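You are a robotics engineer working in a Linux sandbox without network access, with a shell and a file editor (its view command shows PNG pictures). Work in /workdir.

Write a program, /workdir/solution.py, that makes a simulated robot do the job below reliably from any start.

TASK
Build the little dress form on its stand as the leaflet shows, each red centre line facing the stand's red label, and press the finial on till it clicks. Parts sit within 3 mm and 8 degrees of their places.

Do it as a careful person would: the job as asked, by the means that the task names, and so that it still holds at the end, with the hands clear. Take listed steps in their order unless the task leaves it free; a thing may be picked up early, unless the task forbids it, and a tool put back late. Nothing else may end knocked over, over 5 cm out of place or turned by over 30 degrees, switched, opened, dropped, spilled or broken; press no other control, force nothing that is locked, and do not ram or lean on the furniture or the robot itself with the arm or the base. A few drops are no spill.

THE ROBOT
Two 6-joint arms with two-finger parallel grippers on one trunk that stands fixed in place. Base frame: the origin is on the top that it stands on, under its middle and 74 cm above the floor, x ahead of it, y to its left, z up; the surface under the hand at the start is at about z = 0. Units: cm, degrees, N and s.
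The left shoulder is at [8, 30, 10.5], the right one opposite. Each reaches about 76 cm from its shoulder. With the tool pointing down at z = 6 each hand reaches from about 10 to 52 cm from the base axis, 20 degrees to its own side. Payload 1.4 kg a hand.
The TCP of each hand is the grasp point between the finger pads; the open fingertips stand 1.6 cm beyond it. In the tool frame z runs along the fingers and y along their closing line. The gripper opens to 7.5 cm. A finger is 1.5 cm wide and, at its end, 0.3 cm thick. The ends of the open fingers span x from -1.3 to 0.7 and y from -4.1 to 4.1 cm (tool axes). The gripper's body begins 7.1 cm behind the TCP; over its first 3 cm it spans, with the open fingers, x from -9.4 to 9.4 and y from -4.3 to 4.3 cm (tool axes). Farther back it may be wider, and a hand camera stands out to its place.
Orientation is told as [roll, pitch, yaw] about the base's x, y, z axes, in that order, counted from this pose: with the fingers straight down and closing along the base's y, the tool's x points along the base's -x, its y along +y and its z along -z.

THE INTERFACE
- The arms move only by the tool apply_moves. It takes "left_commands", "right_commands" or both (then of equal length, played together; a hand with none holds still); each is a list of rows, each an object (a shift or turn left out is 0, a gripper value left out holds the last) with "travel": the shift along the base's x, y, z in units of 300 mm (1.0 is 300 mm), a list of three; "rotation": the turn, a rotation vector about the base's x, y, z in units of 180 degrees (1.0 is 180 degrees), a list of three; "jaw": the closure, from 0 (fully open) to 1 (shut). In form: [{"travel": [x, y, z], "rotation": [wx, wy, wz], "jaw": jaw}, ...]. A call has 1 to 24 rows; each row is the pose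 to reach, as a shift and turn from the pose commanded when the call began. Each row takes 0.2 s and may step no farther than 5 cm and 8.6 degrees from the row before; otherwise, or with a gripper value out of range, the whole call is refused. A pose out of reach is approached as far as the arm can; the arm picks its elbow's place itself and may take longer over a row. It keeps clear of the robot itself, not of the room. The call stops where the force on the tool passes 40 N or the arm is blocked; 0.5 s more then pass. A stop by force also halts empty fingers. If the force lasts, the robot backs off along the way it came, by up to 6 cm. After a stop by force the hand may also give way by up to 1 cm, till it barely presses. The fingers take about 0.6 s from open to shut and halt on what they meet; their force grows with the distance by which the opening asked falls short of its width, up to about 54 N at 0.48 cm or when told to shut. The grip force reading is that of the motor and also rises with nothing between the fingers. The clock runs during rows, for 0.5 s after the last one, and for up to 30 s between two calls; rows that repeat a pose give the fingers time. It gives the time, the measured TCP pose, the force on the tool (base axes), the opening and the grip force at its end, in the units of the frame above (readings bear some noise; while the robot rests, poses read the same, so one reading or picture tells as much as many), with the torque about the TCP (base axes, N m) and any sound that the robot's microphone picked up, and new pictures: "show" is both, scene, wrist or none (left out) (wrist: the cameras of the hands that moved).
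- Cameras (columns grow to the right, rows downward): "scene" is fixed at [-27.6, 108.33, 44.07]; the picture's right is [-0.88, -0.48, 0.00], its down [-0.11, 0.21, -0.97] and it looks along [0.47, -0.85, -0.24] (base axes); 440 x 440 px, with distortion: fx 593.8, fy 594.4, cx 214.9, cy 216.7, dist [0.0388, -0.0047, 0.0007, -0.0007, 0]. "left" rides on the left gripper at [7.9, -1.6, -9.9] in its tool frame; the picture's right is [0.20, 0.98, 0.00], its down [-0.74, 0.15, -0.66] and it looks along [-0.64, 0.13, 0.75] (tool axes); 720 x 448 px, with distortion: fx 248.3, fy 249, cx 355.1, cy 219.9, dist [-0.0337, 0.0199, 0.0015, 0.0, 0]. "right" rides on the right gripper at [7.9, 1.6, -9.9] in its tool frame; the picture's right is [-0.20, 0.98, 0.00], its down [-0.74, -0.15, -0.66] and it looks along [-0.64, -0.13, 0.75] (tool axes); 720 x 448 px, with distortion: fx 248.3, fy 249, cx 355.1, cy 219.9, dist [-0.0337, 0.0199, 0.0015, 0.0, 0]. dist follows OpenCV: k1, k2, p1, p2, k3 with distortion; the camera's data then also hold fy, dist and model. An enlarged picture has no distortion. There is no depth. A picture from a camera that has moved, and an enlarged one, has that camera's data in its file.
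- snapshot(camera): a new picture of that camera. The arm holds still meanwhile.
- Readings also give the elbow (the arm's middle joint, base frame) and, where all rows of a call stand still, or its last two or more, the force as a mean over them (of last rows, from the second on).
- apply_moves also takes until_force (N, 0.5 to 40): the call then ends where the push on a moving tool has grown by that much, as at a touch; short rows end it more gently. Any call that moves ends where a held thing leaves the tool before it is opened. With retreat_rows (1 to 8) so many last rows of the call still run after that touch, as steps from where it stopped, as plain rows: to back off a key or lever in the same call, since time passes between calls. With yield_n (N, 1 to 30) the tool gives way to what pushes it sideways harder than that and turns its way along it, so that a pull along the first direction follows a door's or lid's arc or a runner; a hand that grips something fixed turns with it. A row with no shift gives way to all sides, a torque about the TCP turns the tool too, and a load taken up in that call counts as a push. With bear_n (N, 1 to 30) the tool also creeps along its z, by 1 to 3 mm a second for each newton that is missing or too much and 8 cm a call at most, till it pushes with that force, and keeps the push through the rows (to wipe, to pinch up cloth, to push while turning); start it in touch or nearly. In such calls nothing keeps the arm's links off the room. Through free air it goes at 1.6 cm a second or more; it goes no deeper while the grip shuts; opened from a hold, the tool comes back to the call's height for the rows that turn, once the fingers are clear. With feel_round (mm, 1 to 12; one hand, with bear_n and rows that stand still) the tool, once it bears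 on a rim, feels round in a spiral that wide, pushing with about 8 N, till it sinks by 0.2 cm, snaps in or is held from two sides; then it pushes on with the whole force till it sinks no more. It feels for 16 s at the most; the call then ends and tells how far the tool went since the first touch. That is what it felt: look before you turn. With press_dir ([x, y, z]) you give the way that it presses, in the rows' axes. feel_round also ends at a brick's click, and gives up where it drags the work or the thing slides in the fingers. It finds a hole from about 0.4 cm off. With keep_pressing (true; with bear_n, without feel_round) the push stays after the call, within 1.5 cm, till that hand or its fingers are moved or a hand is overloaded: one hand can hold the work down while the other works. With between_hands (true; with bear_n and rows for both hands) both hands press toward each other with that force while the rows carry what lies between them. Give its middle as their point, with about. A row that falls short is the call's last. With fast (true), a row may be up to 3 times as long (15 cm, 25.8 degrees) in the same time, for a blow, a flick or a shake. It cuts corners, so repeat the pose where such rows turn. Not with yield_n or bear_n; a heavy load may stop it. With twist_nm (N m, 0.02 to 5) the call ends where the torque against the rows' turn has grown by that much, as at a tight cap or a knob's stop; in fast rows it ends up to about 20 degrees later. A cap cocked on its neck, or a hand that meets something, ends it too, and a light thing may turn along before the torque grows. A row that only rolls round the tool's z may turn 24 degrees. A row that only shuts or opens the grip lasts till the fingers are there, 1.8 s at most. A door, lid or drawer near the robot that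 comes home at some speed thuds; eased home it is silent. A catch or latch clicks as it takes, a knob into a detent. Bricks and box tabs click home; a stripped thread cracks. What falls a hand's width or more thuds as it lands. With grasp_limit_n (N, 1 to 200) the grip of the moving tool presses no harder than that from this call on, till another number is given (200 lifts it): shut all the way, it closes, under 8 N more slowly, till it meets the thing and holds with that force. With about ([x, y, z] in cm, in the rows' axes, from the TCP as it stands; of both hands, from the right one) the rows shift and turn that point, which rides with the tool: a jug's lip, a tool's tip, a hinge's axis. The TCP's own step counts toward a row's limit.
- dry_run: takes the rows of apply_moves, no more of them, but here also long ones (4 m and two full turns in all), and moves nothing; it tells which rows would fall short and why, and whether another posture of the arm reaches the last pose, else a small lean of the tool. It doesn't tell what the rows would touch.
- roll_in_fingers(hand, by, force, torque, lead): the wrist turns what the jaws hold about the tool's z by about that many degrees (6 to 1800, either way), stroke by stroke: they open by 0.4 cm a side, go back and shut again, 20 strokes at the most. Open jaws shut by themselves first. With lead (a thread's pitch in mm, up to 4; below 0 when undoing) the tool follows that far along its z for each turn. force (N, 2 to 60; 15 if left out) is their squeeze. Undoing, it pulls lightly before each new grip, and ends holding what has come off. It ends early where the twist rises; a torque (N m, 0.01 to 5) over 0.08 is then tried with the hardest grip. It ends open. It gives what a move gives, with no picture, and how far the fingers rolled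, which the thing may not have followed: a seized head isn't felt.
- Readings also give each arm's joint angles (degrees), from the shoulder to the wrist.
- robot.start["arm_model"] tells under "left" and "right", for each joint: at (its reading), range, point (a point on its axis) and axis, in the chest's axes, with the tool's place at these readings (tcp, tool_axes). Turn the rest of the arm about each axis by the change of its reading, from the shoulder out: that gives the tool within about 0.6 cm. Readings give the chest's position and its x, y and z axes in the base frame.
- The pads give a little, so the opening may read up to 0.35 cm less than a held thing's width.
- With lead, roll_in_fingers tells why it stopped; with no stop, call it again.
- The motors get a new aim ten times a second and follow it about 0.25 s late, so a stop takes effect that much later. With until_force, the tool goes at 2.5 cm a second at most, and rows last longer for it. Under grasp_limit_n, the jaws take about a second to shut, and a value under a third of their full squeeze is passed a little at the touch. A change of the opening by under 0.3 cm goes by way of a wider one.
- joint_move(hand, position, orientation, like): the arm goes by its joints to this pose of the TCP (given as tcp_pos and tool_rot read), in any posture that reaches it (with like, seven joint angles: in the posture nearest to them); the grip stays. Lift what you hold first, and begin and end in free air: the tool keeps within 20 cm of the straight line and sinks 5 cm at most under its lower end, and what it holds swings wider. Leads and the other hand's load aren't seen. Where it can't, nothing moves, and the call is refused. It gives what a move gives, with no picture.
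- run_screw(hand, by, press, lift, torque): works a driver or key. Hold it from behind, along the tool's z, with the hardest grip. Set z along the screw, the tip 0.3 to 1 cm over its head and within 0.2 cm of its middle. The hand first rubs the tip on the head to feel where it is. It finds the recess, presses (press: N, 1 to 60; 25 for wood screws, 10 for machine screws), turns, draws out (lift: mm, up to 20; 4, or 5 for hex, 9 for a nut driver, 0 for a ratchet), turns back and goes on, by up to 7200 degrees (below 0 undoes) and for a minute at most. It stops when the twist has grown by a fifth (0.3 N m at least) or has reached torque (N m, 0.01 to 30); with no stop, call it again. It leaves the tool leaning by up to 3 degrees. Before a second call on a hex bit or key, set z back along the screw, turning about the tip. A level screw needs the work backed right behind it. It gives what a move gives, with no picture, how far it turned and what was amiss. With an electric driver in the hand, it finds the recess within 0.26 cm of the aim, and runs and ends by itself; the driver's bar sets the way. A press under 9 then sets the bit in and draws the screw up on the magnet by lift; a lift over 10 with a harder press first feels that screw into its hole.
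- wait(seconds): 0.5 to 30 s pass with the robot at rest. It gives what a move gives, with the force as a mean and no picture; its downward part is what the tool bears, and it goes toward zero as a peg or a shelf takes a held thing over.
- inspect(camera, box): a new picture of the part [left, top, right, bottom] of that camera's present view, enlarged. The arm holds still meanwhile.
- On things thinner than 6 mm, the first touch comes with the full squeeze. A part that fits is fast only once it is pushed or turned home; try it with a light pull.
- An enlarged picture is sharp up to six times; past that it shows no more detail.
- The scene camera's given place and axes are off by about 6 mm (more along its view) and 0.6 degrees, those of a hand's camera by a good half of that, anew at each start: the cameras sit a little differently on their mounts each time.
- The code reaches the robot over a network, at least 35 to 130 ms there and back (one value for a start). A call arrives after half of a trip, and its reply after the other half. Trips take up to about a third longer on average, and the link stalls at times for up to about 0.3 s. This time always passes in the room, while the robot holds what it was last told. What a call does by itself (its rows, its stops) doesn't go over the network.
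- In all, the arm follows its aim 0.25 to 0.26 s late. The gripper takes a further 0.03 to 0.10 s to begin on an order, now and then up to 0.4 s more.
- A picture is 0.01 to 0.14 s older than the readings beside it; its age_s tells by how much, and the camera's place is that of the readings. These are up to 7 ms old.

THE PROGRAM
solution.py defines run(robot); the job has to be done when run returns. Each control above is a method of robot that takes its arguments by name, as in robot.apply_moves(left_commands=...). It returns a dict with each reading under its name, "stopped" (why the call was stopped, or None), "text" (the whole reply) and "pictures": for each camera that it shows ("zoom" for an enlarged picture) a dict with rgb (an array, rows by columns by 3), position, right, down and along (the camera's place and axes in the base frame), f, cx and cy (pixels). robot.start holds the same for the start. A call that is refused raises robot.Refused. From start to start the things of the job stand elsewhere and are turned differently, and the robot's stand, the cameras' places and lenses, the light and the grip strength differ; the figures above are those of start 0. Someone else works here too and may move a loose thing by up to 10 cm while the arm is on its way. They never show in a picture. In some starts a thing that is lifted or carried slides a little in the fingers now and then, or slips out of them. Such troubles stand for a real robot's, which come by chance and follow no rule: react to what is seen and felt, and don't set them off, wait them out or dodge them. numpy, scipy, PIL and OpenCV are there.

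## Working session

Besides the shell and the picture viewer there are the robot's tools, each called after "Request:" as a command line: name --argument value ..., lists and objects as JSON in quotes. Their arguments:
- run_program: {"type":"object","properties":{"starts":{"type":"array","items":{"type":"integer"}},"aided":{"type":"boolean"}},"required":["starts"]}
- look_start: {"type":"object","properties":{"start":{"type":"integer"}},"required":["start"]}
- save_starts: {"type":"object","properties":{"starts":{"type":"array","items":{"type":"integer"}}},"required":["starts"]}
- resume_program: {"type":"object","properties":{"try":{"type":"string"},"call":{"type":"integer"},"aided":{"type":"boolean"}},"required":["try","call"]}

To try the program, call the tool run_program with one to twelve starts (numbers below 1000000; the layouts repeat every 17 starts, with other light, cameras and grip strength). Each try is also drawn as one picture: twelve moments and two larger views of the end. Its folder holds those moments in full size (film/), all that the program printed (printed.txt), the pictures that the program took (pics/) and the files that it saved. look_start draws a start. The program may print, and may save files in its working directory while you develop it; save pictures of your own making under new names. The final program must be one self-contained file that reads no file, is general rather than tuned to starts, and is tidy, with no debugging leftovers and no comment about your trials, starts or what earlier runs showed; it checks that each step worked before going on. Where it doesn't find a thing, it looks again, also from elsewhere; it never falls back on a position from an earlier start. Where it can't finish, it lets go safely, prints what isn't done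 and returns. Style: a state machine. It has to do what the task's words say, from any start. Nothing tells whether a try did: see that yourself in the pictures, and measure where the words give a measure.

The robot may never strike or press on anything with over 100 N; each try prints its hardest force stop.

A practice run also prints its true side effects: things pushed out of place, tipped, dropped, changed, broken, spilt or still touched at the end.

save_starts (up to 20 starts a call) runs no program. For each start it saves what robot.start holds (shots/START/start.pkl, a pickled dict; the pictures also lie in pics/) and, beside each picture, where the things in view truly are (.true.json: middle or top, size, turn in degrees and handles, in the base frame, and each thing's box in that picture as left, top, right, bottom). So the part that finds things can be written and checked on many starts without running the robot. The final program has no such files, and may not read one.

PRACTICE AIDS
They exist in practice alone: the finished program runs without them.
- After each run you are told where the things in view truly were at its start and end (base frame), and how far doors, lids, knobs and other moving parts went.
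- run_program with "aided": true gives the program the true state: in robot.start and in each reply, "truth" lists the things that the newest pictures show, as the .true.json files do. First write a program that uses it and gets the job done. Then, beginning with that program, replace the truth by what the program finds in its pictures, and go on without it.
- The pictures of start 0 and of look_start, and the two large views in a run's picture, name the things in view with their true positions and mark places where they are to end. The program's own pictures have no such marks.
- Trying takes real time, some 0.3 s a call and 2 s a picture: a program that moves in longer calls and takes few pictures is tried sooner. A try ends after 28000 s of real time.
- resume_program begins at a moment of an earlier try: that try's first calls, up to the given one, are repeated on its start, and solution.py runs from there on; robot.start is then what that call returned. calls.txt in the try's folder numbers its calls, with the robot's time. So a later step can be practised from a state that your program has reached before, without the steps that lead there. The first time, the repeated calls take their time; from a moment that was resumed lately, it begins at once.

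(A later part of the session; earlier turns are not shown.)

Request:
run_program --starts '[1027,1028,1029,1030,1031,1032,1033,1034]'

```text
start 1027: the program ran to its end; ended at 990 s after 663 calls; force stops 0; side effects: none; picture: runs/038_start1027/film.png
truly, at the start (base frame, cm): square form pole middle [45.6, 16.0, 5.4], turned -90.0 degrees; skirt cage middle [23.5, 39.4, 1.8], turned -162.0 degrees; hip section middle [41.2, -19.6, 4.0], turned -93.0 degrees; waist section middle [6.8, 16.1, 2.2], turned -145.0 degrees; bust section middle [35.4, 19.1, 4.8], turned -165.0 degrees; neck section middle [39.3, 9.1, 2.5], turned -96.0 degrees; form arm middle [22.0, 24.7, 4.2], turned -25.0 degrees; neck plate middle [20.3, -6.1, 1.0], turned 83.0 degrees; wooden finial middle [22.1, 5.8, 2.1], turned -173.0 degrees; blue project board middle [35.6, 3.0, 1.4], turned -90.0 degrees; small form stand middle [31.6, 3.0, 2.6], turned -90.0 degrees; dress form leaflet middle [65.4, 3.0, 13.3], turned -90.0 degrees
truly, at the end (base frame, cm): square form pole middle [31.6, 3.0, 6.8], turned 180.0 degrees; skirt cage middle [31.6, 3.0, 8.1], turned 89.0 degrees; hip section middle [31.8, 3.0, 13.0], turned -91.0 degrees; waist section middle [31.5, 3.0, 17.4], turned -91.0 degrees; bust section middle [31.2, 3.0, 22.6], turned -91.0 degrees; neck section middle [31.6, 2.9, 27.5], turned -92.0 degrees; form arm middle [31.4, -2.9, 21.3], turned -91.0 degrees; form arm middle [31.7, 8.8, 21.3], turned 89.0 degrees
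The form is built and the finial has clicked.

start 1028: the program ran to its end; ended at 923 s after 643 calls; force stops 0; side effects: none; picture: runs/038_start1028/film.png
truly, at the start (base frame, cm): square form pole middle [45.6, 16.0, 5.4], turned -90.0 degrees; skirt cage middle [13.9, -2.1, 1.8], turned 121.0 degrees; hip section middle [47.3, -31.9, 3.9], turned -67.0 degrees; waist section middle [1.9, 16.7, 2.2], turned 14.0 degrees; bust section middle [27.6, 21.1, 4.8], turned -137.0 degrees; neck section middle [40.9, 8.1, 2.5], turned -23.0 degrees; form arm middle [51.8, -17.9, 4.2], turned -68.0 degrees; form arm middle [35.0, 36.2, 4.2], turned 37.0 degrees; neck plate middle [27.4, -15.7, 1.0], turned 103.0 degrees; wooden finial middle [51.4, -9.9, 2.1], turned 96.0 degrees; blue project board middle [35.6, 3.0, 1.4], turned -90.0 degrees; small form stand middle [31.6, 3.0, 2.6], turned -90.0 degrees; dress form leaflet middle [65.4, 3.0, 13.3], turned -90.0 degrees
truly, at the end (base frame, cm): skirt cage middle [31.6, 3.0, 8.1], turned 90.0 degrees; hip section middle [31.8, 3.0, 13.0], turned -90.0 degrees; waist section middle [31.5, 3.0, 17.4], turned -90.0 degrees; bust section middle [31.1, 3.0, 22.6], turned -90.0 degrees; neck section middle [31.6, 3.0, 27.5], turned -91.0 degrees; form arm middle [31.6, -2.8, 21.3], turned -90.0 degrees; form arm middle [31.5, 8.9, 21.3], turned 90.0 degrees; neck plate middle [31.5, 3.0, 28.4], turned 91.0 degrees; wooden finial middle [31.6, 3.0, 30.3], turned 111.0 degrees
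The form is built and the finial has clicked.

start 1029: the program ran to its end; ended at 973 s after 685 calls; force stops 0; side effects: none; picture: runs/038_start1029/film.png
truly, at the start (base frame, cm): square form pole middle [45.6, 11.0, 5.4], turned -90.0 degrees; skirt cage middle [17.5, 29.2, 2.1], turned 166.0 degrees; hip section middle [47.5, -28.4, 4.0], turned 127.0 degrees; waist section middle [20.2, -0.3, 2.8], turned -35.0 degrees; bust section middle [47.3, 30.9, 4.8], turned -161.0 degrees; neck section middle [35.7, -23.2, 2.5], turned -115.0 degrees; form arm middle [39.8, -15.4, 4.2], turned -154.0 degrees; form arm middle [42.7, 1.5, 4.2], turned -40.0 degrees; neck plate middle [17.1, -16.7, 1.0], turned -162.0 degrees; blue project board middle [35.6, -2.0, 1.4], turned -90.0 degrees; small form stand middle [31.6, -2.0, 2.6], turned -90.0 degrees; dress form leaflet middle [65.5, 1.1, 13.3], turned -90.0 degrees
truly, at the end (base frame, cm): square form pole middle [31.6, -2.0, 6.8], turned 180.0 degrees; skirt cage middle [31.6, -2.0, 8.1], turned 90.0 degrees; hip section middle [31.8, -1.9, 13.0], turned -90.0 degrees; waist section middle [31.6, -2.0, 17.4], turned -90.0 degrees; bust section middle [31.2, -2.0, 22.6], turned -91.0 degrees; neck section middle [31.6, -2.0, 27.5], turned -89.0 degrees; form arm middle [31.5, -7.8, 21.3], turned -91.0 degrees; form arm middle [31.7, 3.9, 21.3], turned 89.0 degrees; neck plate middle [31.6, -1.9, 28.4], turned -131.0 degrees; wooden finial middle [31.6, -2.0, 30.3], turned -53.0 degrees
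The form is built and the finial has clicked.

start 1030: the program ran to its end; ended at 957 s after 676 calls; force stops 0; side effects: none; picture: runs/038_start1030/film.png
truly, at the start (base frame, cm): square form pole middle [45.6, 11.0, 5.4], turned -90.0 degrees; skirt cage middle [25.1, -14.2, 2.1], turned -45.0 degrees; hip section middle [20.9, -1.7, 4.0], turned -172.0 degrees; waist section middle [37.9, 33.0, 2.7], turned -76.0 degrees; bust section middle [50.2, 31.1, 4.8], turned -131.0 degrees; neck section middle [41.0, 12.6, 2.5], turned -26.0 degrees; form arm middle [22.3, -23.9, 4.2], turned 112.0 degrees; form arm middle [33.8, 36.9, 1.3], turned 177.0 degrees; neck plate middle [40.4, -9.7, 1.0], turned -152.0 degrees; wooden finial middle [42.2, -1.2, 2.1], turned -160.0 degrees; blue project board middle [35.6, -2.0, 1.4], turned -90.0 degrees; small form stand middle [31.6, -2.0, 2.6], turned -90.0 degrees; dress form leaflet middle [65.4, -2.0, 13.3], turned -90.0 degrees
truly, at the end (base frame, cm): square form pole middle [31.6, -2.0, 6.8], turned -180.0 degrees; skirt cage middle [31.6, -2.0, 8.1], turned -90.0 degrees; hip section middle [31.8, -2.0, 13.0], turned -90.0 degrees; waist section middle [31.6, -2.0, 17.4], turned -90.0 degrees; bust section middle [31.2, -2.1, 22.6], turned -90.0 degrees; neck section middle [31.6, -2.1, 27.5], turned -89.0 degrees; form arm middle [31.6, -7.9, 21.3], turned -90.0 degrees; form arm middle [31.6, 3.8, 21.3], turned 90.0 degrees; neck plate middle [31.5, -2.1, 28.4], turned -122.0 degrees; wooden finial middle [31.6, -2.1, 30.3], turned -63.0 degrees
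The form is built and the finial has clicked.

start 1031: the program ran to its end; ended at 943 s after 634 calls; force stops 0; side effects: none; picture: runs/038_start1031/film.png
truly, at the start (base frame, cm): square form pole middle [45.6, 21.0, 5.4], turned -90.0 degrees; skirt cage middle [38.9, 33.4, 2.1], turned 25.0 degrees; hip section middle [47.7, -12.4, 4.0], turned 121.0 degrees; waist section middle [33.4, 24.4, 2.8], turned -11.0 degrees; bust section middle [46.5, 12.5, 4.8], turned -77.0 degrees; neck section middle [15.6, -1.7, 2.3], turned -124.0 degrees; form arm middle [49.1, 1.0, 4.2], turned 103.0 degrees; form arm middle [17.8, 6.2, 4.2], turned 32.0 degrees; neck plate middle [35.4, -12.2, 1.0], turned -13.0 degrees; wooden finial middle [38.5, 17.3, 2.1], turned 35.0 degrees; blue project board middle [35.6, 8.0, 1.4], turned -90.0 degrees; small form stand middle [31.6, 8.0, 2.6], turned -90.0 degrees; dress form leaflet middle [65.9, 9.2, 13.3], turned -89.0 degrees
truly, at the end (base frame, cm): skirt cage middle [31.6, 8.0, 8.1], turned -90.0 degrees; hip section middle [31.8, 8.0, 13.0], turned -90.0 degrees; waist section middle [31.6, 8.0, 17.4], turned -90.0 degrees; bust section middle [31.2, 8.1, 22.6], turned -90.0 degrees; neck section middle [31.6, 8.0, 27.5], turned -91.0 degrees; form arm middle [31.6, 2.2, 21.3], turned -90.0 degrees; form arm middle [31.6, 13.9, 21.3], turned 90.0 degrees; neck plate middle [31.6, 8.0, 28.4], turned -65.0 degrees; wooden finial middle [31.6, 8.0, 30.3], turned 33.0 degrees
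The form is built and the finial has clicked.

start 1032: the program ran to its end; ended at 1004 s after 687 calls; force stops 0; side effects: none; picture: runs/038_start1032/film.png
truly, at the start (base frame, cm): square form pole middle [45.6, 1.0, 5.4], turned -90.0 degrees; skirt cage middle [14.2, 20.2, 1.8], turned 150.0 degrees; hip section middle [32.5, -48.1, 3.8], turned 8.0 degrees; waist section middle [29.7, 22.8, 2.7], turned -85.0 degrees; bust section middle [47.5, 15.2, 4.8], turned -85.0 degrees; neck section middle [43.1, -13.2, 2.5], turned 157.0 degrees; form arm middle [7.1, -13.6, 3.6], turned 81.0 degrees; form arm middle [16.8, 12.3, 4.2], turned -91.0 degrees; neck plate middle [46.9, -42.4, 1.0], turned 65.0 degrees; wooden finial middle [7.8, -4.5, 1.5], turned -55.0 degrees; blue project board middle [35.6, -12.0, 1.4], turned -90.0 degrees; small form stand middle [31.6, -12.0, 2.6], turned -90.0 degrees; dress form leaflet middle [65.4, -12.0, 13.3], turned -90.0 degrees; teal project board middle [36.7, -12.0, -19.1], turned -90.0 degrees
truly, at the end (base frame, cm): square form pole middle [31.6, -12.0, 6.8], turned -180.0 degrees; skirt cage middle [31.6, -12.0, 8.1], turned 90.0 degrees; hip section middle [31.7, -11.9, 13.0], turned -90.0 degrees; waist section middle [31.5, -11.9, 17.4], turned -90.0 degrees; bust section middle [31.1, -11.9, 22.6], turned -90.0 degrees; neck section middle [31.5, -11.9, 27.5], turned -90.0 degrees; form arm middle [31.5, -17.8, 21.3], turned -90.0 degrees; form arm middle [31.5, -6.0, 21.3], turned 90.0 degrees; neck plate middle [31.5, -11.9, 28.4], turned 109.0 degrees; wooden finial middle [31.5, -11.9, 30.3], turned -167.0 degrees; blue denim shorts middle [16.7, 77.0, 0.5],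 its own corners (two of the hem, then the upper outer ends) [[40.5, 108.6, 1.3], [40.4, 45.4, 0.8], [-7.4, 57.2, 0.8], [-7.4, 96.5, 1.7]], the middle of its top edge [-7.5, 77.0, 0.4], 100% lying open; small form stand middle [31.6, -12.0, 2.6], turned -90.0 degrees; blue project board middle [35.6, -12.0, 1.4], turned -90.0 degrees
The form is built and the finial has clicked.

start 1033: the program ran to its end; ended at 1088 s after 769 calls; force stops 0; side effects: none; picture: runs/038_start1033/film.png
truly, at the start (base frame, cm): square form pole middle [45.6, 11.0, 5.4], turned -90.0 degrees; skirt cage middle [36.9, 26.6, 2.1], turned -112.0 degrees; hip section middle [38.0, -37.0, 3.9], turned -11.0 degrees; waist section middle [14.9, 16.2, 2.6], turned -179.0 degrees; bust section middle [50.8, 27.5, 4.8], turned -144.0 degrees; neck section middle [27.4, -11.8, 2.5], turned 147.0 degrees; form arm middle [39.2, -2.9, 4.2], turned 171.0 degrees; form arm middle [25.2, 8.9, 4.2], turned -39.0 degrees; neck plate middle [21.6, 0.5, 1.0], turned 0.0 degrees; wooden finial middle [26.1, -24.0, 2.1], turned -86.0 degrees; blue project board middle [35.6, -2.0, 1.4], turned -90.0 degrees; small form stand middle [31.6, -2.0, 2.6], turned -90.0 degrees; dress form leaflet middle [65.4, -2.0, 13.3], turned -90.0 degrees
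truly, at the end (base frame, cm): skirt cage middle [31.6, -2.0, 8.1], turned 90.0 degrees; hip section middle [31.8, -1.9, 13.0], turned -90.0 degrees; waist section middle [31.5, -1.9, 17.4], turned -90.0 degrees; bust section middle [31.1, -1.9, 22.6], turned -90.0 degrees; neck section middle [31.5, -1.9, 27.5], turned -89.0 degrees; form arm middle [31.5, -7.7, 21.3], turned -90.0 degrees; form arm middle [31.5, 4.0, 21.3], turned 90.0 degrees; neck plate middle [31.5, -1.9, 28.4], turned 37.0 degrees; wooden finial middle [31.5, -1.9, 30.3], turned -92.0 degrees
The form is built and the finial has clicked.

start 1034: the program ran to its end; ended at 885 s after 636 calls; force stops 0; side effects: none; picture: runs/038_start1034/film.png
truly, at the start (base frame, cm): square form pole middle [45.6, 16.0, 5.4], turned -90.0 degrees; skirt cage middle [20.0, 8.0, 2.1], turned 5.0 degrees; hip section middle [38.2, -20.6, 4.0], turned -123.0 degrees; waist section middle [38.6, 13.6, 2.8], turned 4.0 degrees; bust section middle [45.1, 36.3, 4.8], turned -94.0 degrees; neck section middle [25.1, -7.8, 2.5], turned -41.0 degrees; form arm middle [18.8, -4.6, 4.2], turned -129.0 degrees; form arm middle [54.0, 27.2, 4.2], turned -7.0 degrees; neck plate middle [41.7, 5.9, 1.0], turned 59.0 degrees; wooden finial middle [23.6, -0.4, 2.1], turned -38.0 degrees; blue project board middle [35.6, 3.0, 1.4], turned -90.0 degrees; small form stand middle [31.6, 3.0, 2.6], turned -90.0 degrees; dress form leaflet middle [65.4, 3.0, 13.3], turned -90.0 degrees
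truly, at the end (base frame, cm): skirt cage middle [31.6, 3.0, 8.1], turned -90.0 degrees; hip section middle [31.8, 3.1, 13.0], turned -90.0 degrees; waist section middle [31.6, 3.1, 17.4], turned -90.0 degrees; bust section middle [31.2, 3.1, 22.6], turned -89.0 degrees; neck section middle [31.6, 3.1, 27.5], turned -91.0 degrees; form arm middle [31.7, -2.8, 21.3], turned -89.0 degrees; form arm middle [31.6, 8.9, 21.3], turned 91.0 degrees; neck plate middle [31.6, 3.0, 28.4], turned 13.0 degrees; wooden finial middle [31.6, 3.1, 30.3], turned -7.0 degrees
The form is built and the finial has clicked.
```

View /workdir/runs/038_start1027/film.png

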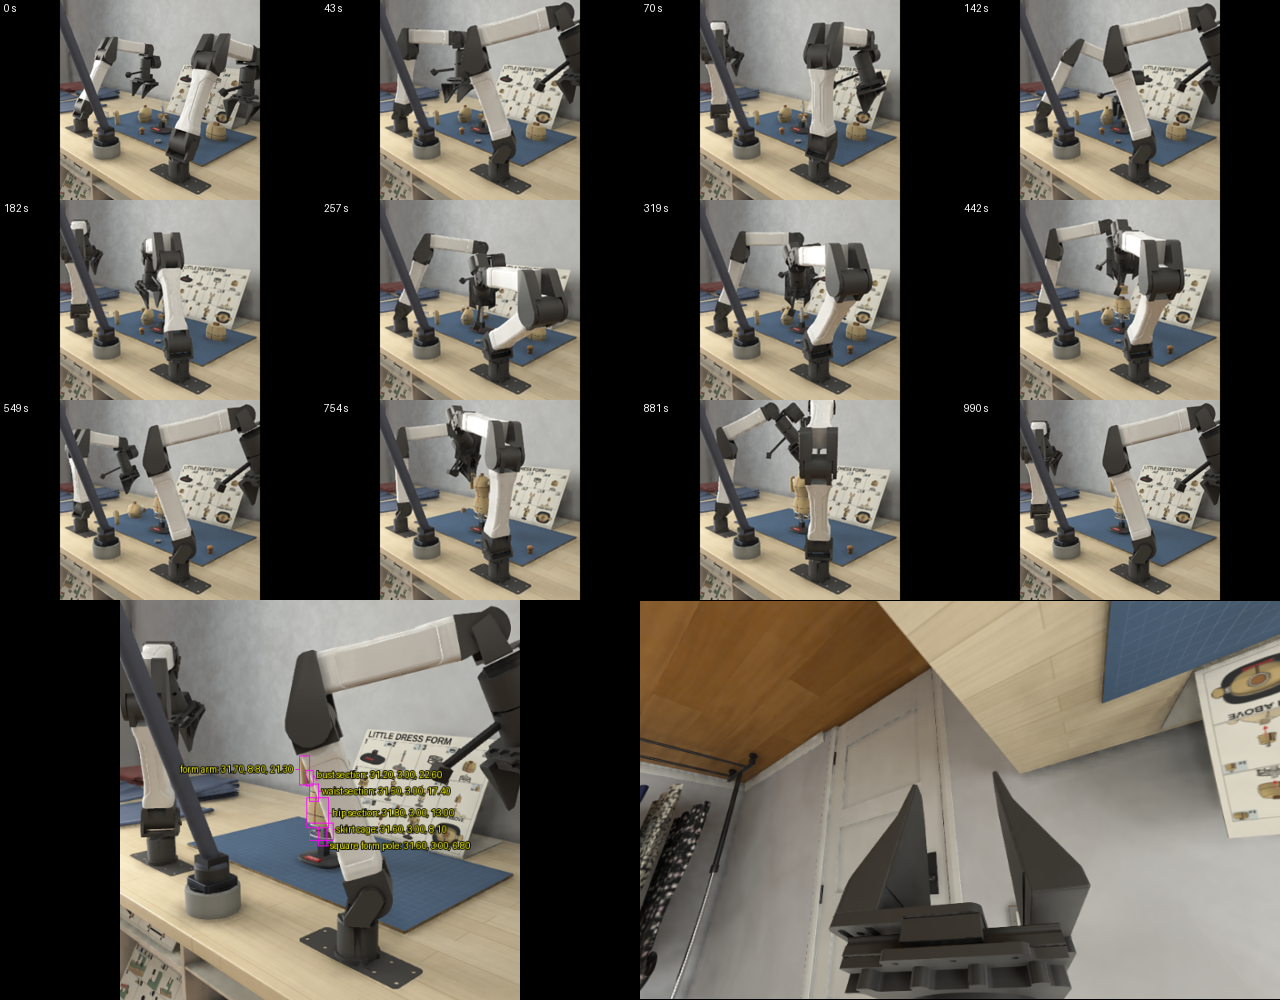

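```bash
cd /workdir && cat src/d_parts.py | head -220; ls runs/038_start1027 runs/038_start1027/film; cat runs/038_start10*/printed.txt
```

```text
# ---------------------------------------------------------------- the kit's parts
# A part's frame has its origin in the middle of its foot, x across its width and its front towards -y.

def turned(rows, paint, rims=(True, True)):
    return Loft([(z, r, r, r) for z, r in rows], paint, rims=rims)


def section(rows, band, tenon, socket, solids=(), lines=()):
    """A cloth section with its red centre line, its black tape, the tenon on top and the socket below."""
    body = Loft(rows, CLOTH, 2.43)
    marks = [CentreLine(body), Wires([body.girth(band) * [1.005, 1.008, 1]], (0, 0, 0.085), BLACK),
             opening(*socket, 0, -1, CLOTH)]
    return Shape([body, box(*tenon, rows[-1][0], rows[-1][0] + 1.17, WOOD), *solids], marks + list(lines))


def neck_shape():
    body = Loft([(z, a, b, b) for z, a, b in
                 [(0, 1.65, 1.43), (0.29, 1.5, 1.4), (0.72, 1.42, 1.37), (1.45, 1.33, 1.33), (2.41, 1.31, 1.31)]], CLOTH)
    pin = turned([(2.41, 0.3), (3.71, 0.3), (3.87, 0.18)], METAL, (False, True))
    return Shape([body, pin], [CentreLine(body), opening(0.725, 0.475, 0, -1, CLOTH)])


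def arm_shape():
    body = Loft([(z, a, b, b, x) for z, a, b, x in
                 [(0, 1.06, 1.15, 0.11), (2, 1.11, 1.22, 0.045), (3.5, 1.13, 1.275, 0), (5, 1.13, 1.335, -0.02),
                  (6, 1.13, 1.36, -0.05), (6.5, 1.03, 1.275, -0.17), (6.9, 0.81, 1.06, -0.33), (7.1, 0.54, 0.67, -0.5),
                  (7.2, 0.24, 0.25, -0.5)]], CLOTH, rims=(True, False))
    return Shape([body, box(0.465, 0.495, 5.84, 6.06, METAL, -1.365), box(0.13, 0.485, 4.63, 5.84, METAL, -1.7)])


def cage_shape():
    around = np.linspace(0, 2 * np.pi, 17)
    low, high = (np.c_[4.1 * np.cos(around), 2.55 * np.sin(around), np.full(17, z)] for z in (0.23, 2.8))
    wires = [Wires([low, high], 0.14, SHINY), Wires([(low[i], high[i]) for i in range(0, 16, 2)], 0.11, METAL),
             Wires([([0, 0, 2.78], high[i]) for i in range(0, 16, 4)], 0.13, SHINY)]
    holes = [opening(0.525, 0.525, 2.95, 1, METAL), opening(0.525, 0.525, 2.26, -1, METAL)]
    return Shape([box(1.105, 1.105, 2.26, 2.95, METAL)], wires + holes,
                 bulk=[Loft([(0.05, 4.25, 2.7, 2.7), (2.95, 4.25, 2.7, 2.7)], METAL)])


SHAPES = {
    'stand': Shape([Loft([(0, 5.8, 4.62, 4.62), (0.73, 5.8, 4.65, 4.65), (1.3, 5.28, 4.08, 4.08)], DARK, 2.95, (True, False)),
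                    box(0.985, 0.985, 1.3, 3.95, DARK)],
                   [opening(0.52, 0.52, 3.95, 1, DARK), box(2.26, 0.74, 1.31, 1.32, RED, 0, -3.21).edges[0]]),
    'holder': Shape([box(2, 2, 0, 2.17, WOOD)], [opening(0.6, 0.6, 2.17, 1, WOOD)]),
    'pole': Shape([box(0.473, 0.473, 0, 6.3, METAL), box(0.89, 0.89, 6.3, 6.78, METAL), box(0.473, 0.473, 6.78, 9.6, METAL)]),
    'cage': cage_shape(),
    'hip': section([(0, 4.31, 2.67, 2.75), (0.56, 4.43, 2.72, 2.88), (1.13, 4.49, 2.73, 2.98), (2.25, 4.49, 2.69, 3.04),
                    (2.81, 4.48, 2.67, 3.06), (3.38, 4.43, 2.62, 3.03), (3.94, 4.3, 2.57, 2.88), (4.5, 4.13, 2.53, 2.71),
                    (5.06, 3.9, 2.47, 2.53), (5.63, 3.66, 2.39, 2.36)], 2.21, (1.18, 0.575), (0.525, 0.525)),
    'waist': section([(0, 3.66, 2.39, 2.36), (0.55, 3.46, 2.33, 2.23), (1.06, 3.26, 2.26, 2.11), (1.61, 3.17, 2.22, 2.06),
                      (2.16, 3.21, 2.26, 2.09), (2.67, 3.3, 2.33, 2.15), (3.22, 3.41, 2.42, 2.21)],
                     1.61, (1.18, 0.575), (1.225, 0.625)),
    'bust': section([(0, 3.41, 2.41, 2.21), (0.73, 3.59, 2.7, 2.3), (1.45, 3.78, 3.0, 2.38), (2.03, 3.88, 3.23, 2.45),
                     (2.61, 3.99, 3.36, 2.49), (3.19, 4.1, 3.31, 2.51), (3.77, 4.2, 3.03, 2.51), (4.35, 4.26, 2.77, 2.5),
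                     (4.93, 4.31, 2.43, 2.39), (5.44, 4.34, 2.15, 2.27), (5.95, 4.02, 1.89, 2.05), (6.38, 3.36, 1.68, 1.81),
                     (6.82, 2.32, 1.5, 1.56), (7.25, 1.58, 1.38, 1.39)], 2.72, (0.67, 0.43), (1.225, 0.625),
                    [box(0.42, 0.793, 4.06, 5.205, METAL, x) for x in (-4.68, 4.68)],
                    [opening(0.192, 0.55, 5.205, 1, METAL, x) for x in (-4.67, 4.67)]),
    'arm': arm_shape(),
    'neck': neck_shape(),
    'plate': Shape([turned([(0, 1.505), (0.8, 1.505)], METAL)], [bore(0.415, 0, -1, METAL), bore(0.415, 0.8, 1, METAL)]),
    'finial': Shape([turned([(0, 0.9), (0.8, 0.905), (1.1, 0.65), (1.52, 1.06), (1.68, 1.16), (2.42, 1.145), (2.62, 0.99),
                             (3.02, 0.25)], WOOD, (True, False))], [bore(0.41, 0, -1, WOOD)]),
}

# Height, back edge, and the inner and outer face of a finger, in the tool's frame.
FINGER = [(1.6, -0.55, 0.0, 0.27), (-0.7, -2.6, 0.06, 0.69), (-3.3, -5.0, 0.25, 1.69), (-5.2, -9.8, 0.3, 2.6), (-6.4, -9.8, 0.3, 2.6)]
FINGER_FRONT = 0.6


def finger_blocks(gap, levels, swell=0.0):
    def drawn(P):
        return (np.abs(P[:, 2:] - [level[0] for level in FINGER[1:]]) > 0.01).all(1)
    return [Block([(x, side * (gap / 2 + y), z + swell) for z, back, inner, outer in pair
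                   for x in (back - swell, FINGER_FRONT + swell) for y in (inner - swell, outer + swell)], BLACK, drawn)
            for side in (-1, 1) for pair in zip(levels, levels[1:])]


@functools.lru_cache(maxsize=200)
def gripper_shape(hand, gap, swell=0.0, camera=True):
    body = [box(5.7, 5.4, -8.8, -6.2, BLACK, -4.2), box(4.2, 3.2, -12.5, -8.8, BLACK, -5.4), box(3.2, 3.2, -18, -12.5, BLACK, -4.4)]
    stalk = [box(5.7, 1.5, -13, -8.5, BLACK, 4.4, -1.6 * SIDE[hand])] if camera else []
    return Shape(finger_blocks(gap, FINGER, swell) + body + stalk)
runs/038_start1027:
calls.txt
film
film.png
pics
printed.txt
solution.py

runs/038_start1027/film:
00_0s.png
01_43s.png
02_70s.png
03_142s.png
04_182s.png
05_257s.png
06_319s.png
07_442s.png
08_549s.png
09_754s.png
10_881s.png
11_990s.png
The form is built and the finial has clicked.
The form is built and the finial has clicked.
The form is built and the finial has clicked.
The form is built and the finial has clicked.
The form is built and the finial has clicked.
The form is built and the finial has clicked.
The form is built and the finial has clicked.
The form is built and the finial has clicked.
```

```bash
cd /workdir && for r in runs/038_start10*; do echo $r; ls $r/pics | grep png | tail -4 | tr '\n' ' '; echo; tail -5 $r/calls.txt | cut -c1-200; done; cat mont.py
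```

```text
runs/038_start1027
706_right.png 707_zoom.png 712_left.png 713_zoom.png 
659 982.4 s apply_moves
660 983.5 s wait
661 983.7 s snapshot
662 983.8 s inspect
663 990.0 s apply_moves
runs/038_start1028
686_right.png 687_zoom.png 691_left.png 692_zoom.png 
639 915.3 s apply_moves
640 916.4 s wait
641 916.5 s snapshot
642 916.6 s inspect
643 922.5 s apply_moves
runs/038_start1029
727_right.png 728_zoom.png 732_left.png 733_zoom.png 
681 965.8 s apply_moves
682 966.8 s wait
683 966.9 s snapshot
684 967.0 s inspect
685 972.7 s apply_moves
runs/038_start1030
719_right.png 720_zoom.png 724_left.png 725_zoom.png 
672 950.5 s apply_moves
673 951.6 s wait
674 951.6 s snapshot
675 951.8 s inspect
676 957.0 s apply_moves
runs/038_start1031
679_right.png 680_zoom.png 684_left.png 685_zoom.png 
630 936.3 s apply_moves
631 937.5 s wait
632 937.6 s snapshot
633 937.7 s inspect
634 942.5 s apply_moves
runs/038_start1032
731_right.png 732_zoom.png 736_left.png 737_zoom.png 
683 996.3 s apply_moves
684 997.4 s wait
685 997.4 s snapshot
686 997.5 s inspect
687 1003.5 s apply_moves
runs/038_start1033
815_right.png 816_zoom.png 820_left.png 821_zoom.png 
765 1081.6 s apply_moves
766 1082.6 s wait
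767 1082.7 s snapshot
768 1082.8 s inspect
769 1088.1 s apply_moves
runs/038_start1034
677_right.png 678_zoom.png 683_left.png 684_zoom.png 
632 879.0 s apply_moves
633 880.1 s wait
634 880.1 s snapshot
635 880.2 s inspect
636 885.2 s apply_moves
import cv2,sys,numpy as np,glob
def mont(files,out,cols=3,w=640,flip=True):
    ims=[]
    for f in files:
        m=cv2.imread(f) if isinstance(f,str) else f
        if flip: m=m[::-1,::-1]
        h=int(w*0.625)
        s=min(w/m.shape[1],h/m.shape[0])
        m=cv2.resize(m,None,fx=s,fy=s,interpolation=cv2.INTER_AREA if s<1 else cv2.INTER_CUBIC)
        c=np.zeros((h,w,3),np.uint8); c[:m.shape[0],:m.shape[1]]=m[:h,:w]
        if isinstance(f,str): cv2.putText(c,f.split('/')[-1][:-4],(5,15),0,0.5,(0,255,255),1)
        ims.append(c)
    while len(ims)%cols: ims.append(np.zeros_like(ims[0]))
    cv2.imwrite(out,np.vstack([np.hstack(ims[i:i+cols]) for i in range(0,len(ims),cols)]))
if __name__=='__main__':
    mont(sys.argv[4:],sys.argv[1],int(sys.argv[2]),int(sys.argv[3]))
```

```bash
cd /workdir && cat src/l_job.py
```

```text
# ---------------------------------------------------------------- the job

MOST_SETBACKS = 14
MOST_LEGS = 70

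# How far a part may be measured off sideways, in height and in angle: at the right height its joint centres it.
SEATED = np.array([0.45, 0.27, 15.0])


class State(enum.Enum):
    SURVEY = enum.auto()
    SEARCH = enum.auto()
    CHOOSE = enum.auto()
    FETCH = enum.auto()
    SET_DOWN = enum.auto()
    PRESENT = enum.auto()
    LINE_UP = enum.auto()
    ENTER = enum.auto()
    SEAT = enum.auto()
    PRESS = enum.auto()
    RELEASE = enum.auto()
    CHECK = enum.auto()
    AUDIT = enum.auto()
    RECOVER = enum.auto()
    PUT_AWAY = enum.auto()
    LOWER = enum.auto()
    WITHDRAW = enum.auto()
    END = enum.auto()


# Once the job is over, a setback only leads on to the next way of getting clear.
WAY_OUT = {State.PUT_AWAY: State.LOWER, State.LOWER: State.WITHDRAW, State.WITHDRAW: State.END}


class Job:
    """The state machine: each state is the method of that name, which returns the next state."""

    def __init__(self, robot):
        self.rig = Rig(robot)
        self.room = self.rig.room
        self.planner = Planner(self.rig)
        self.eyes = Eyes(self.planner)
        self.parts = self.eyes.parts
        self.built = {}
        self.name = self.leg = self.seated = self.held = self.trouble = None
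        self.setbacks = collections.Counter()
        self.legs = self.attempts = 0
        self.clicked = False

    def run(self, state=State.SURVEY):
        while state is not State.END:
            log('STATE', state, self)
            try:
                state = getattr(self, state.name.lower())()
            except (Trouble, self.rig.robot.Refused, ValueError, LookupError, cv2.error) as trouble:
                log('TROUBLE', trouble)
                self.trouble = trouble
                self.setbacks[self.name] += 1
                hopeless = self.setbacks[self.name] > MOST_SETBACKS + 3
                state = WAY_OUT.get(state, State.END if self.room.board is None else State.PUT_AWAY if hopeless else State.RECOVER)
        self.report()

    def report(self):
        undone = [name for name in STEPS if name not in self.built]
        if undone:
            print(f"Not done: {', '.join(undone)} not in place ({self.trouble}).")
        elif not self.clicked:
            print('The form is built, but the finial was not heard to click.')
        else:
            print('The form is built and the finial has clicked.')

    @property
    def arm(self):
        return self.leg.arm

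    @property
    def joint(self):
        return STEPS[self.name]

    @property
    def base(self):
        return self.parts[self.joint.base]

    def place_of(self, name):
        """The pose that a part has in the form, or will have."""
        if name == 'stand' or name in self.built:
            return self.parts[name].pose
        return self.place_of(STEPS[name].base) @ STEPS[name].seat

    def lose(self, *names):
        for name in names:
            self.eyes.forget(name)
            self.built.pop(name, None)
        return State.SEARCH

    # ---- finding

    def survey(self):
        tools = self.eyes.survey(self.eyes.calibrate())
        if self.eyes.missing:
            self.eyes.search(self.room.board[:3, 3], 45, 3, tools)
        if all(name in self.parts for name in ('first arm', 'second arm')):
            arms = sorted((self.parts['first arm'], self.parts['second arm']), key=lambda part: part.pose[1, 3])
            self.parts['first arm'], self.parts['second arm'] = arms
        return State.CHOOSE

    def search(self):
        """Looks for what is missing, first round where it was, then all over the table."""
        self.setbacks[self.name] += 1
        missing = self.eyes.missing
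        for name in missing:
            if name not in self.parts and name in self.eyes.last_seen:
                self.eyes.search(self.eyes.last_seen[name].middle, 15, 3)
        if self.eyes.missing:
            self.eyes.search(self.room.board[:3, 3], 50, 6)
        if 'stand' in missing and 'stand' in self.parts:
            for name, on_stand in self.built.items():
                self.parts[name].pose = self.parts['stand'].pose @ on_stand
        if self.eyes.missing:
            self.setbacks[self.name] += 3
            raise Trouble(f"{', '.join(self.eyes.missing)} not found")
        return State.CHOOSE

    # ---- moving parts

    def plan(self, name, detour, keep_off=()):
        """Sets the next leg for a part; False if there is none."""
        joint, keep_off = STEPS[name], [self.parts[other].middle for other in ('stand', *keep_off)]
        leg = self.planner.next_leg(self.parts[name], joint, joint.seats(self.place_of(joint.base)), detour, keep_off)
        if leg:
            self.name, self.leg = name, leg
        log('   plan', name, detour, leg)
        return bool(leg)

    def choose(self):
        """Decides which part goes where next: to its seat, to a better place on the board, or out of the way."""
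        self.legs += 1
        if self.legs > MOST_LEGS or self.setbacks[self.name] > MOST_SETBACKS:
            return State.PUT_AWAY
        if self.eyes.missing:
            return State.SEARCH
        loose = [name for name in STEPS if name not in self.built]
        if not loose:
            return State.AUDIT
        if self.rig.holder:
            self.parts[self.name].pose = self.arm.carried().pose
            if self.plan(self.name, 4 if self.name == loose[0] and self.attempts < 6 else -np.inf):
                return State.PRESENT if self.leg.final else State.SET_DOWN
            raise Trouble(f'there is no place for the {self.name}')

        def distance(name, *others):
            return min(np.linalg.norm((self.parts[name].middle - self.parts[other].middle)[:2]) for other in others)

        for name in loose[1:]:
            if name not in ('cage', 'hip', 'waist') and distance(name, 'stand') < FORM_ZONE and self.plan(name, -np.inf):
                return State.FETCH
        staged = self.name == loose[0] and self.leg and not self.leg.final
        if self.plan(loose[0], 99 if staged else 4):
            return State.FETCH
        self.setbacks[self.name] += 1
        for name in sorted(loose[1:], key=lambda other: distance(other, loose[0], 'stand')):
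            if distance(name, loose[0], 'stand') < FORM_ZONE and self.plan(name, -np.inf, loose[:1]):
                return State.FETCH
        self.lose(loose[0])
        raise Trouble(f'there is no way to take the {loose[0]}')

    def go(self, T):
        """Takes the working arm to a pose, or has later plans avoid that pose."""
        self.rig.park(self.arm.other)
        if not self.arm.travel(T):
            self.planner.shun(self.arm, self.leg.goal @ self.leg.grip if self.arm.load else self.parts[self.name].pose @ self.leg.grip)
            raise Trouble(f'there is no way for the {self.arm.hand} arm')
        self.rig.pause()
        return self.eyes.check_round(self.arm.snapshot())

    def fetch(self):
        arm, leg, part = self.arm, self.leg, self.parts[self.name]
        believed, rise = part.pose, rise_over(part.kind, part.pose)
        arm.open_to(opening_for(leg.width))
        gone = self.go(backed_off(believed @ leg.grip, rise, believed))
        error = None if gone else self.eyes.confirm(part, arm)
        if error is None:
            return self.lose(*gone or [self.name])
        if (np.array(apart(part.pose, believed)) > [0.6, 7]).any():
            return State.CHOOSE
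        grip = error @ part.pose @ leg.grip
        close_by = backed_off(grip, 2.5 if is_lying(believed) else 1.2, believed)
        arm.slide(close_by, 1.0, until_force=20)
        arm.settle(close_by, 0.1, until_force=20)
        arm.slide(grip, 0.6, until_force=20)
        arm.settle(grip, 0.06, until_force=20)
        log('   at', difference(arm.tool, grip)[3:], arm.force)
        if apart(arm.tool, grip)[0] < 0.35:
            arm.open_to(0)
            log('   gap', arm.gap, leg.width)
            if -0.5 < arm.gap - leg.width < 0.35:
                self.room.things.remove(part)
                arm.load, self.attempts = part.moved(inverse(leg.grip)), 0
                arm.slide(lifted(arm.tool, rise), 1.0)
                return State.PRESENT if leg.final else State.SET_DOWN
            arm.open_to(opening_for(leg.width))
        arm.slide(backed_off(arm.tool, rise, believed), 1.0)
        self.planner.shun(arm, grip)
        raise Trouble(f'the fingers missed the {self.name}')

    def has_slid(self, rise):
        """Whether the part lies so differently in the fingers that the leg has to be planned anew."""
        grip = inverse(self.arm.load.pose)
        if self.leg.final:
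            grip = inverse(self.leg.goal) @ self.joint.nearest_seat(self.base.pose, self.arm.carried().pose) @ grip
        distance, angle = apart(grip, self.leg.grip)
        log('   slid', '%.2f %.1f' % (distance, angle))
        return (distance > 0.3 or angle > 5) and (angle > 35 or not self.planner.can_handle(
            self.arm, None, self.leg.goal, grip, self.leg.width, rise))

    def set_down(self):
        arm, leg, part = self.arm, self.leg, self.parts[self.name]
        rise = rise_over(part.kind, leg.goal)
        gone = self.go(lifted(leg.goal @ inverse(arm.load.pose), rise))
        if gone:
            return self.lose(*gone)
        error = self.eyes.measure_load(arm, [arm.zoom(points_of(arm.carried()))])
        if self.has_slid(rise):
            return State.CHOOSE
        down = (np.eye(4) if error is None else error) @ leg.goal @ inverse(arm.load.pose)
        arm.slide(lifted(down, 0.9), 1.0, until_force=15)
        for _ in range(3):
            arm.slide(lifted(down, -0.1), 0.3, until_force=12)
            log('   down', difference(arm.tool, down)[3:], arm.force)
            if arm.tool[2, 3] < down[2, 3] + 0.08 or arm.force[2] > 4:
                break
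        rocked_back = leg.goal if is_lying(leg.goal) else pose([*leg.goal[:2, 3], BOARD_TOP], rz(yaw_of(leg.goal)))
        part.pose = shifted(rocked_back, (arm.tool - down)[:3, 3] * [1, 1, 0])
        self.let_go(rise)
        arm.snapshot()
        return State.CHOOSE if self.eyes.confirm(part, arm) is not None else self.lose(self.name)

    def let_go(self, rise):
        self.arm.load = None
        self.room.things.append(self.parts[self.name])
        self.arm.open_to(opening_for(self.leg.width))
        self.arm.slide(backed_off(self.arm.tool, rise, self.leg.goal), 0.8)
        self.rig.pause()

    # ---- joining parts

    def target(self, height):
        """The pose of the hand that has the part at this height over its seat."""
        return lifted(self.seated, height)

    def off(self):
        """Where the held part is by the readings, from its seat."""
        return (self.arm.tool - self.seated)[:3, 3]

    def zooms(self, part):
        near = points_of(self.base)
        near = near[np.linalg.norm(near - carry(part.pose, self.joint.mouth), axis=1) < 7 + self.joint.hover / 2]
        return [arm.zoom(np.r_[points_of(part), near]) for arm in (self.arm, self.arm.other)]

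    def sight(self):
        """Finds the held part and its base with both cameras; tells the error of the arm's pose, or None."""
        self.rig.pause()
        shots = self.zooms(self.arm.carried())
        error = self.eyes.measure_load(self.arm, shots, self.base)
        if self.joint.base == 'pole':  # too thin to show its turn, which in its square socket is that of the stand
            self.base.pose = turned_like(self.base.pose, self.parts['stand'].pose)
        if error is not None:
            self.held = self.arm.load.moved(inverse(error) @ self.arm.carried().pose)
            log('   sight', np.round(self.joint.offset(self.base.pose, self.held.pose), 2), 'base %.2f' % support(self.base, shots, [*self.room.things, self.held])[0], self.arm.force)
        return error, shots

    def take_aim(self):
        """Aims the free part anew at its seat; tells how far it is off sideways, in height and in angle."""
        error, shots = self.sight()
        if error is None:
            self.attempts += 3
            raise Trouble(f'the {self.name} does not show in the fingers')
        if support(self.base, shots, [*self.room.things, self.held])[0] < 0.3:
            self.attempts += 3
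            self.lose('stand' if self.setbacks[self.name] < 6 else self.joint.base)
            raise Trouble(f'the {self.joint.base} has moved')
        if self.has_slid(self.joint.hover):
            raise Trouble(f'the {self.name} has slid in the fingers')
        self.leg.goal = self.joint.nearest_seat(self.base.pose, self.held.pose)
        self.leg.grip = inverse(self.arm.load.pose)
        self.seated = error @ self.leg.goal @ self.leg.grip
        return self.joint.offset(self.base.pose, self.held.pose)

    def gauge(self):
        """How high the entered part is over its seat. The base gives way to it, so the aim is kept but for its height."""
        resting_pose = self.base.pose
        if self.sight()[0] is not None:
            self.seated[2, 3] = self.arm.tool[2, 3] - self.joint.offset(self.base.pose, self.held.pose)[1]
        self.base.pose = resting_pose
        return self.off()[2]

    def present(self):
        """Brings the part over its seat, and the other hand's camera to where it sees the joint."""
        arm, joint = self.arm, self.joint
        seated = self.leg.goal @ inverse(arm.load.pose)
        gone = self.go(lifted(seated, joint.hover))
        if gone:
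            return self.lose(*gone)
        entering = arm.load.moved(lifted(self.leg.goal, joint.entry + 0.5))
        points = np.r_[points_of(entering, 7), points_of(self.base, 7)]
        points = points[np.linalg.norm(points - carry(entering.pose, joint.mouth), axis=1) < 5]
        works = [lifted(seated, height) for height in (joint.hover, 0, joint.hover + 2)]
        views = self.planner.viewpoints(arm.other, points, works, [self.parts[name] for name in ('stand', *self.built)])
        self.eyes.look_from(arm.other, views[self.attempts // 3:] + views)
        self.take_aim()
        return State.LINE_UP

    def line_up(self):
        """Brings the part's mouth right over the opening."""
        arm, entry = self.arm, self.joint.entry
        arm.slide(self.target(max(self.off()[2], entry + 0.8)), 0.4)
        arm.slide(self.target(entry + 0.8), 0.4, until_force=15)
        for _ in range(3):
            for _ in range(3):
                arm.slide(self.target(entry + 0.35), 0.3, until_force=15)
                log('   settle', self.off(), arm.force)
                if np.hypot(*self.off()[:2]) < 0.05 or self.off()[2] > entry + 0.75:
                    break
            aside, _, angle = self.take_aim()
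            if aside < 0.25 and angle < 4:
                break
        if aside > 0.06:
            arm.slide(self.target(entry + 0.25), 0.3, until_force=15)
        return State.ENTER

    def push(self, height, force):
        self.arm.slide(self.target(height), 0.12, until_force=force)
        log('   push %.2f' % height, self.off(), self.arm.force)

    def enter(self):
        """Lowers the part into the opening, with a light push if it sticks; after a miss it aims a little to one side."""
        entry, hanging = self.joint.entry, max(0, self.arm.force[2])
        self.seated = shifted(self.seated, rz(137 * self.attempts) @ EX * min(0.12, 0.04 * max(0, self.attempts - 1)))
        for pushes_left in range(5, -1, -1):
            self.push(entry - 0.4, 12)
            stuck = not pushes_left or self.arm.force[2] - hanging > (3 if self.joint.mouth[0] else 7)
            if (stuck or self.off()[2] < entry - 0.23) and self.gauge() < entry - 0.18:
                return State.PRESS if self.name == 'finial' else State.SEAT
            if stuck:
                break
        return self.back_off()

    def back_off(self):
        self.attempts += 1
        self.arm.slide(lifted(self.arm.tool, max(1.0, self.joint.entry + 1 - self.off()[2])), 0.3)
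        if self.attempts % 3:
            self.take_aim()
            return State.LINE_UP
        raise Trouble(f'the {self.name} does not go in')

    def seat(self):
        """Pushes the part home. One that sticks well inside is let go to settle, as pulling it out would lift its base."""
        for height in (self.joint.entry / 3, 0.05):
            self.push(height, 12)
        for _ in range(3):
            self.push(-0.15, 20)
            if self.gauge() < 0.12 or self.arm.force[2] > 15:
                break
        return State.RELEASE if self.off()[2] < self.joint.entry - 0.5 else self.back_off()

    def press(self):
        """Presses the finial on until it clicks."""
        self.rig.heard = ''
        for height in (0.22, 0.05, *[-0.2] * 10):
            self.push(height, 20)
            self.clicked = any(sound in self.rig.heard for sound in ('snap', 'click'))
            if self.clicked or self.arm.force[2] > 28:
                break
        return State.RELEASE if self.clicked or self.gauge() < 0.1 else self.back_off()

    def release(self):
        arm = self.arm
        self.parts[self.name].pose = self.joint.facing_front(self.base.pose, lifted(self.leg.goal, max(0, self.off()[2])))
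        for _ in range(4):
            arm.slide(lifted(arm.tool, 0.1), 0.1)
            log('   eased', self.off(), arm.force)
            if arm.force[2] < 3:
                break
        self.let_go(self.joint.hover)
        return State.CHECK

    def offset_seen(self, name, shots):
        """How far the pictures have a part off its seat; None if they don't show it there."""
        part, joint = self.parts[name], STEPS[name]
        base = self.parts[joint.base]
        starts = [(part.pose, 0.5), (joint.nearest_seat(base.pose, part.pose), 0.8), (part.pose, 1.2)]
        if self.eyes.refit(part, shots, starts, lambda _, reach: spread(5 * reach, 0.4 * reach), base) <= PRESENT:
            return None
        log('   check', name, np.round(joint.offset(base.pose, part.pose), 2), part)
        return np.abs(joint.offset(base.pose, part.pose))

    def check(self):
        """Looks whether the part sits in its place without the hand."""
        part = self.parts[self.name]
        offset = self.offset_seen(self.name, self.zooms(part))
        if offset is None:
            return self.lose(self.name)
        if (offset < SEATED).all() or self.name == 'finial' and self.clicked:
            part.pose = self.joint.facing_front(self.base.pose, part.pose)
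            self.built[self.name] = inverse(self.parts['stand'].pose) @ part.pose
            return State.CHOOSE
        raise Trouble(f'the {self.name} does not sit in its place')

    # ---- ending

    def audit(self):
        """Looks once more at the form's arms, which hang free and could have been brushed by a later step."""
        for name in ('first arm', 'second arm'):
            points, bust = points_of(self.parts[name]), self.parts['bust']
            arm = self.rig.arms['left' if points[0, 1] > bust.middle[1] else 'right']
            self.rig.park(arm.other)
            if self.eyes.look_from(arm, self.planner.viewpoints(arm, points, [arm.other.tool], [self.parts[name]])):
                offset = self.offset_seen(name, [arm.zoom(np.r_[points, points_of(bust)])])
                if offset is None:
                    return self.lose(name)
                if (offset > 2 * SEATED).any():
                    del self.built[name]
                    return State.CHOOSE
        return State.WITHDRAW

    def recover(self):
        """Gets clear after a setback, and takes stock of a part that has left the fingers."""
        if self.leg and self.arm.has_dropped():
            part = self.parts[self.name]
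            part.pose, self.arm.load = self.arm.carried().pose, None
            near_seat = self.leg.final and apart(part.pose, self.leg.goal)[0] < self.joint.hover + 1
            self.arm.raise_by(3.0)
            if not near_seat:
                return self.lose(self.name)
            self.room.things.append(part)
            self.arm.open_to(opening_for(self.leg.width))
            self.rig.pause()
            return State.CHECK
        if self.leg and self.arm.load and self.leg.final:
            height = self.arm.carried().pose[2, 3] - self.leg.goal[2, 3]
            self.arm.raise_by(np.clip(self.joint.hover - height, 0, self.joint.hover))
        self.rig.pause()
        return State.CHOOSE

    def put_away(self):
        """Sets a part that is still held down on the board."""
        if self.rig.holder and self.plan(self.name, -np.inf):
            self.set_down()
        return State.LOWER

    def lower(self):
        """Where a part is held even now, lowers it until it rests on something, and lets go."""
        arm = self.rig.holder
        if arm:
            height, arm.load = points_of(arm.carried())[:, 2].min(), None
            arm.slide(lifted(arm.tool, -height), 0.5, until_force=8)
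            arm.open_to(opening_for(self.leg.width))
            arm.raise_by(5.0)
        return State.WITHDRAW

    def withdraw(self):
        for arm in self.rig.arms.values():
            self.rig.park(arm)
        return State.END


def run(robot):
    Job(robot).run()
```

```bash
cd /workdir && python mont.py /tmp/end38.png 4 400 runs/038_start1027/pics/706_right.png runs/038_start1028/pics/686_right.png runs/038_start1029/pics/727_right.png runs/038_start1030/pics/719_right.png runs/038_start1031/pics/679_right.png runs/038_start1032/pics/731_right.png runs/038_start1033/pics/815_right.png runs/038_start1034/pics/677_right.png runs/038_start1027/pics/713_zoom.png runs/038_start1028/pics/692_zoom.png runs/038_start1029/pics/733_zoom.png runs/038_start1030/pics/725_zoom.png runs/038_start1031/pics/685_zoom.png runs/038_start1032/pics/737_zoom.png runs/038_start1033/pics/821_zoom.png runs/038_start1034/pics/684_zoom.png; ls runs/038_start1027/pics | grep png | sed -n 1,80p | tr '\n' ' '
```

```text
000_left.png 000_right.png 000_scene.png 003_left.png 007_right.png 012_left.png 016_left.png 020_left.png 024_left.png 029_left.png 036_right.png 040_right.png 044_right.png 049_right.png 053_right.png 058_left.png 059_zoom.png 065_left.png 066_zoom.png 080_left.png 081_zoom.png 094_left.png 095_zoom.png 102_left.png 103_zoom.png 110_right.png 111_zoom.png 125_right.png 126_zoom.png 133_right.png 134_zoom.png 140_left.png 141_zoom.png 153_left.png 157_right.png 159_zoom.png 160_zoom.png 165_zoom.png 166_zoom.png 174_zoom.png 175_zoom.png 179_zoom.png 180_zoom.png 185_zoom.png 186_zoom.png 193_zoom.png 194_zoom.png 200_left.png 201_zoom.png 210_left.png 213_right.png 216_zoom.png 217_zoom.png 224_zoom.png 225_zoom.png 229_zoom.png 230_zoom.png 236_zoom.png 237_zoom.png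 242_zoom.png 243_zoom.png 249_right.png 250_zoom.png 262_right.png 265_left.png 267_zoom.png 268_zoom.png 273_zoom.png 274_zoom.png 278_zoom.png 279_zoom.png 285_zoom.png 286_zoom.png 291_zoom.png 292_zoom.png 298_left.png 299_zoom.png 309_left.png 312_right.png 315_zoom.png 
```

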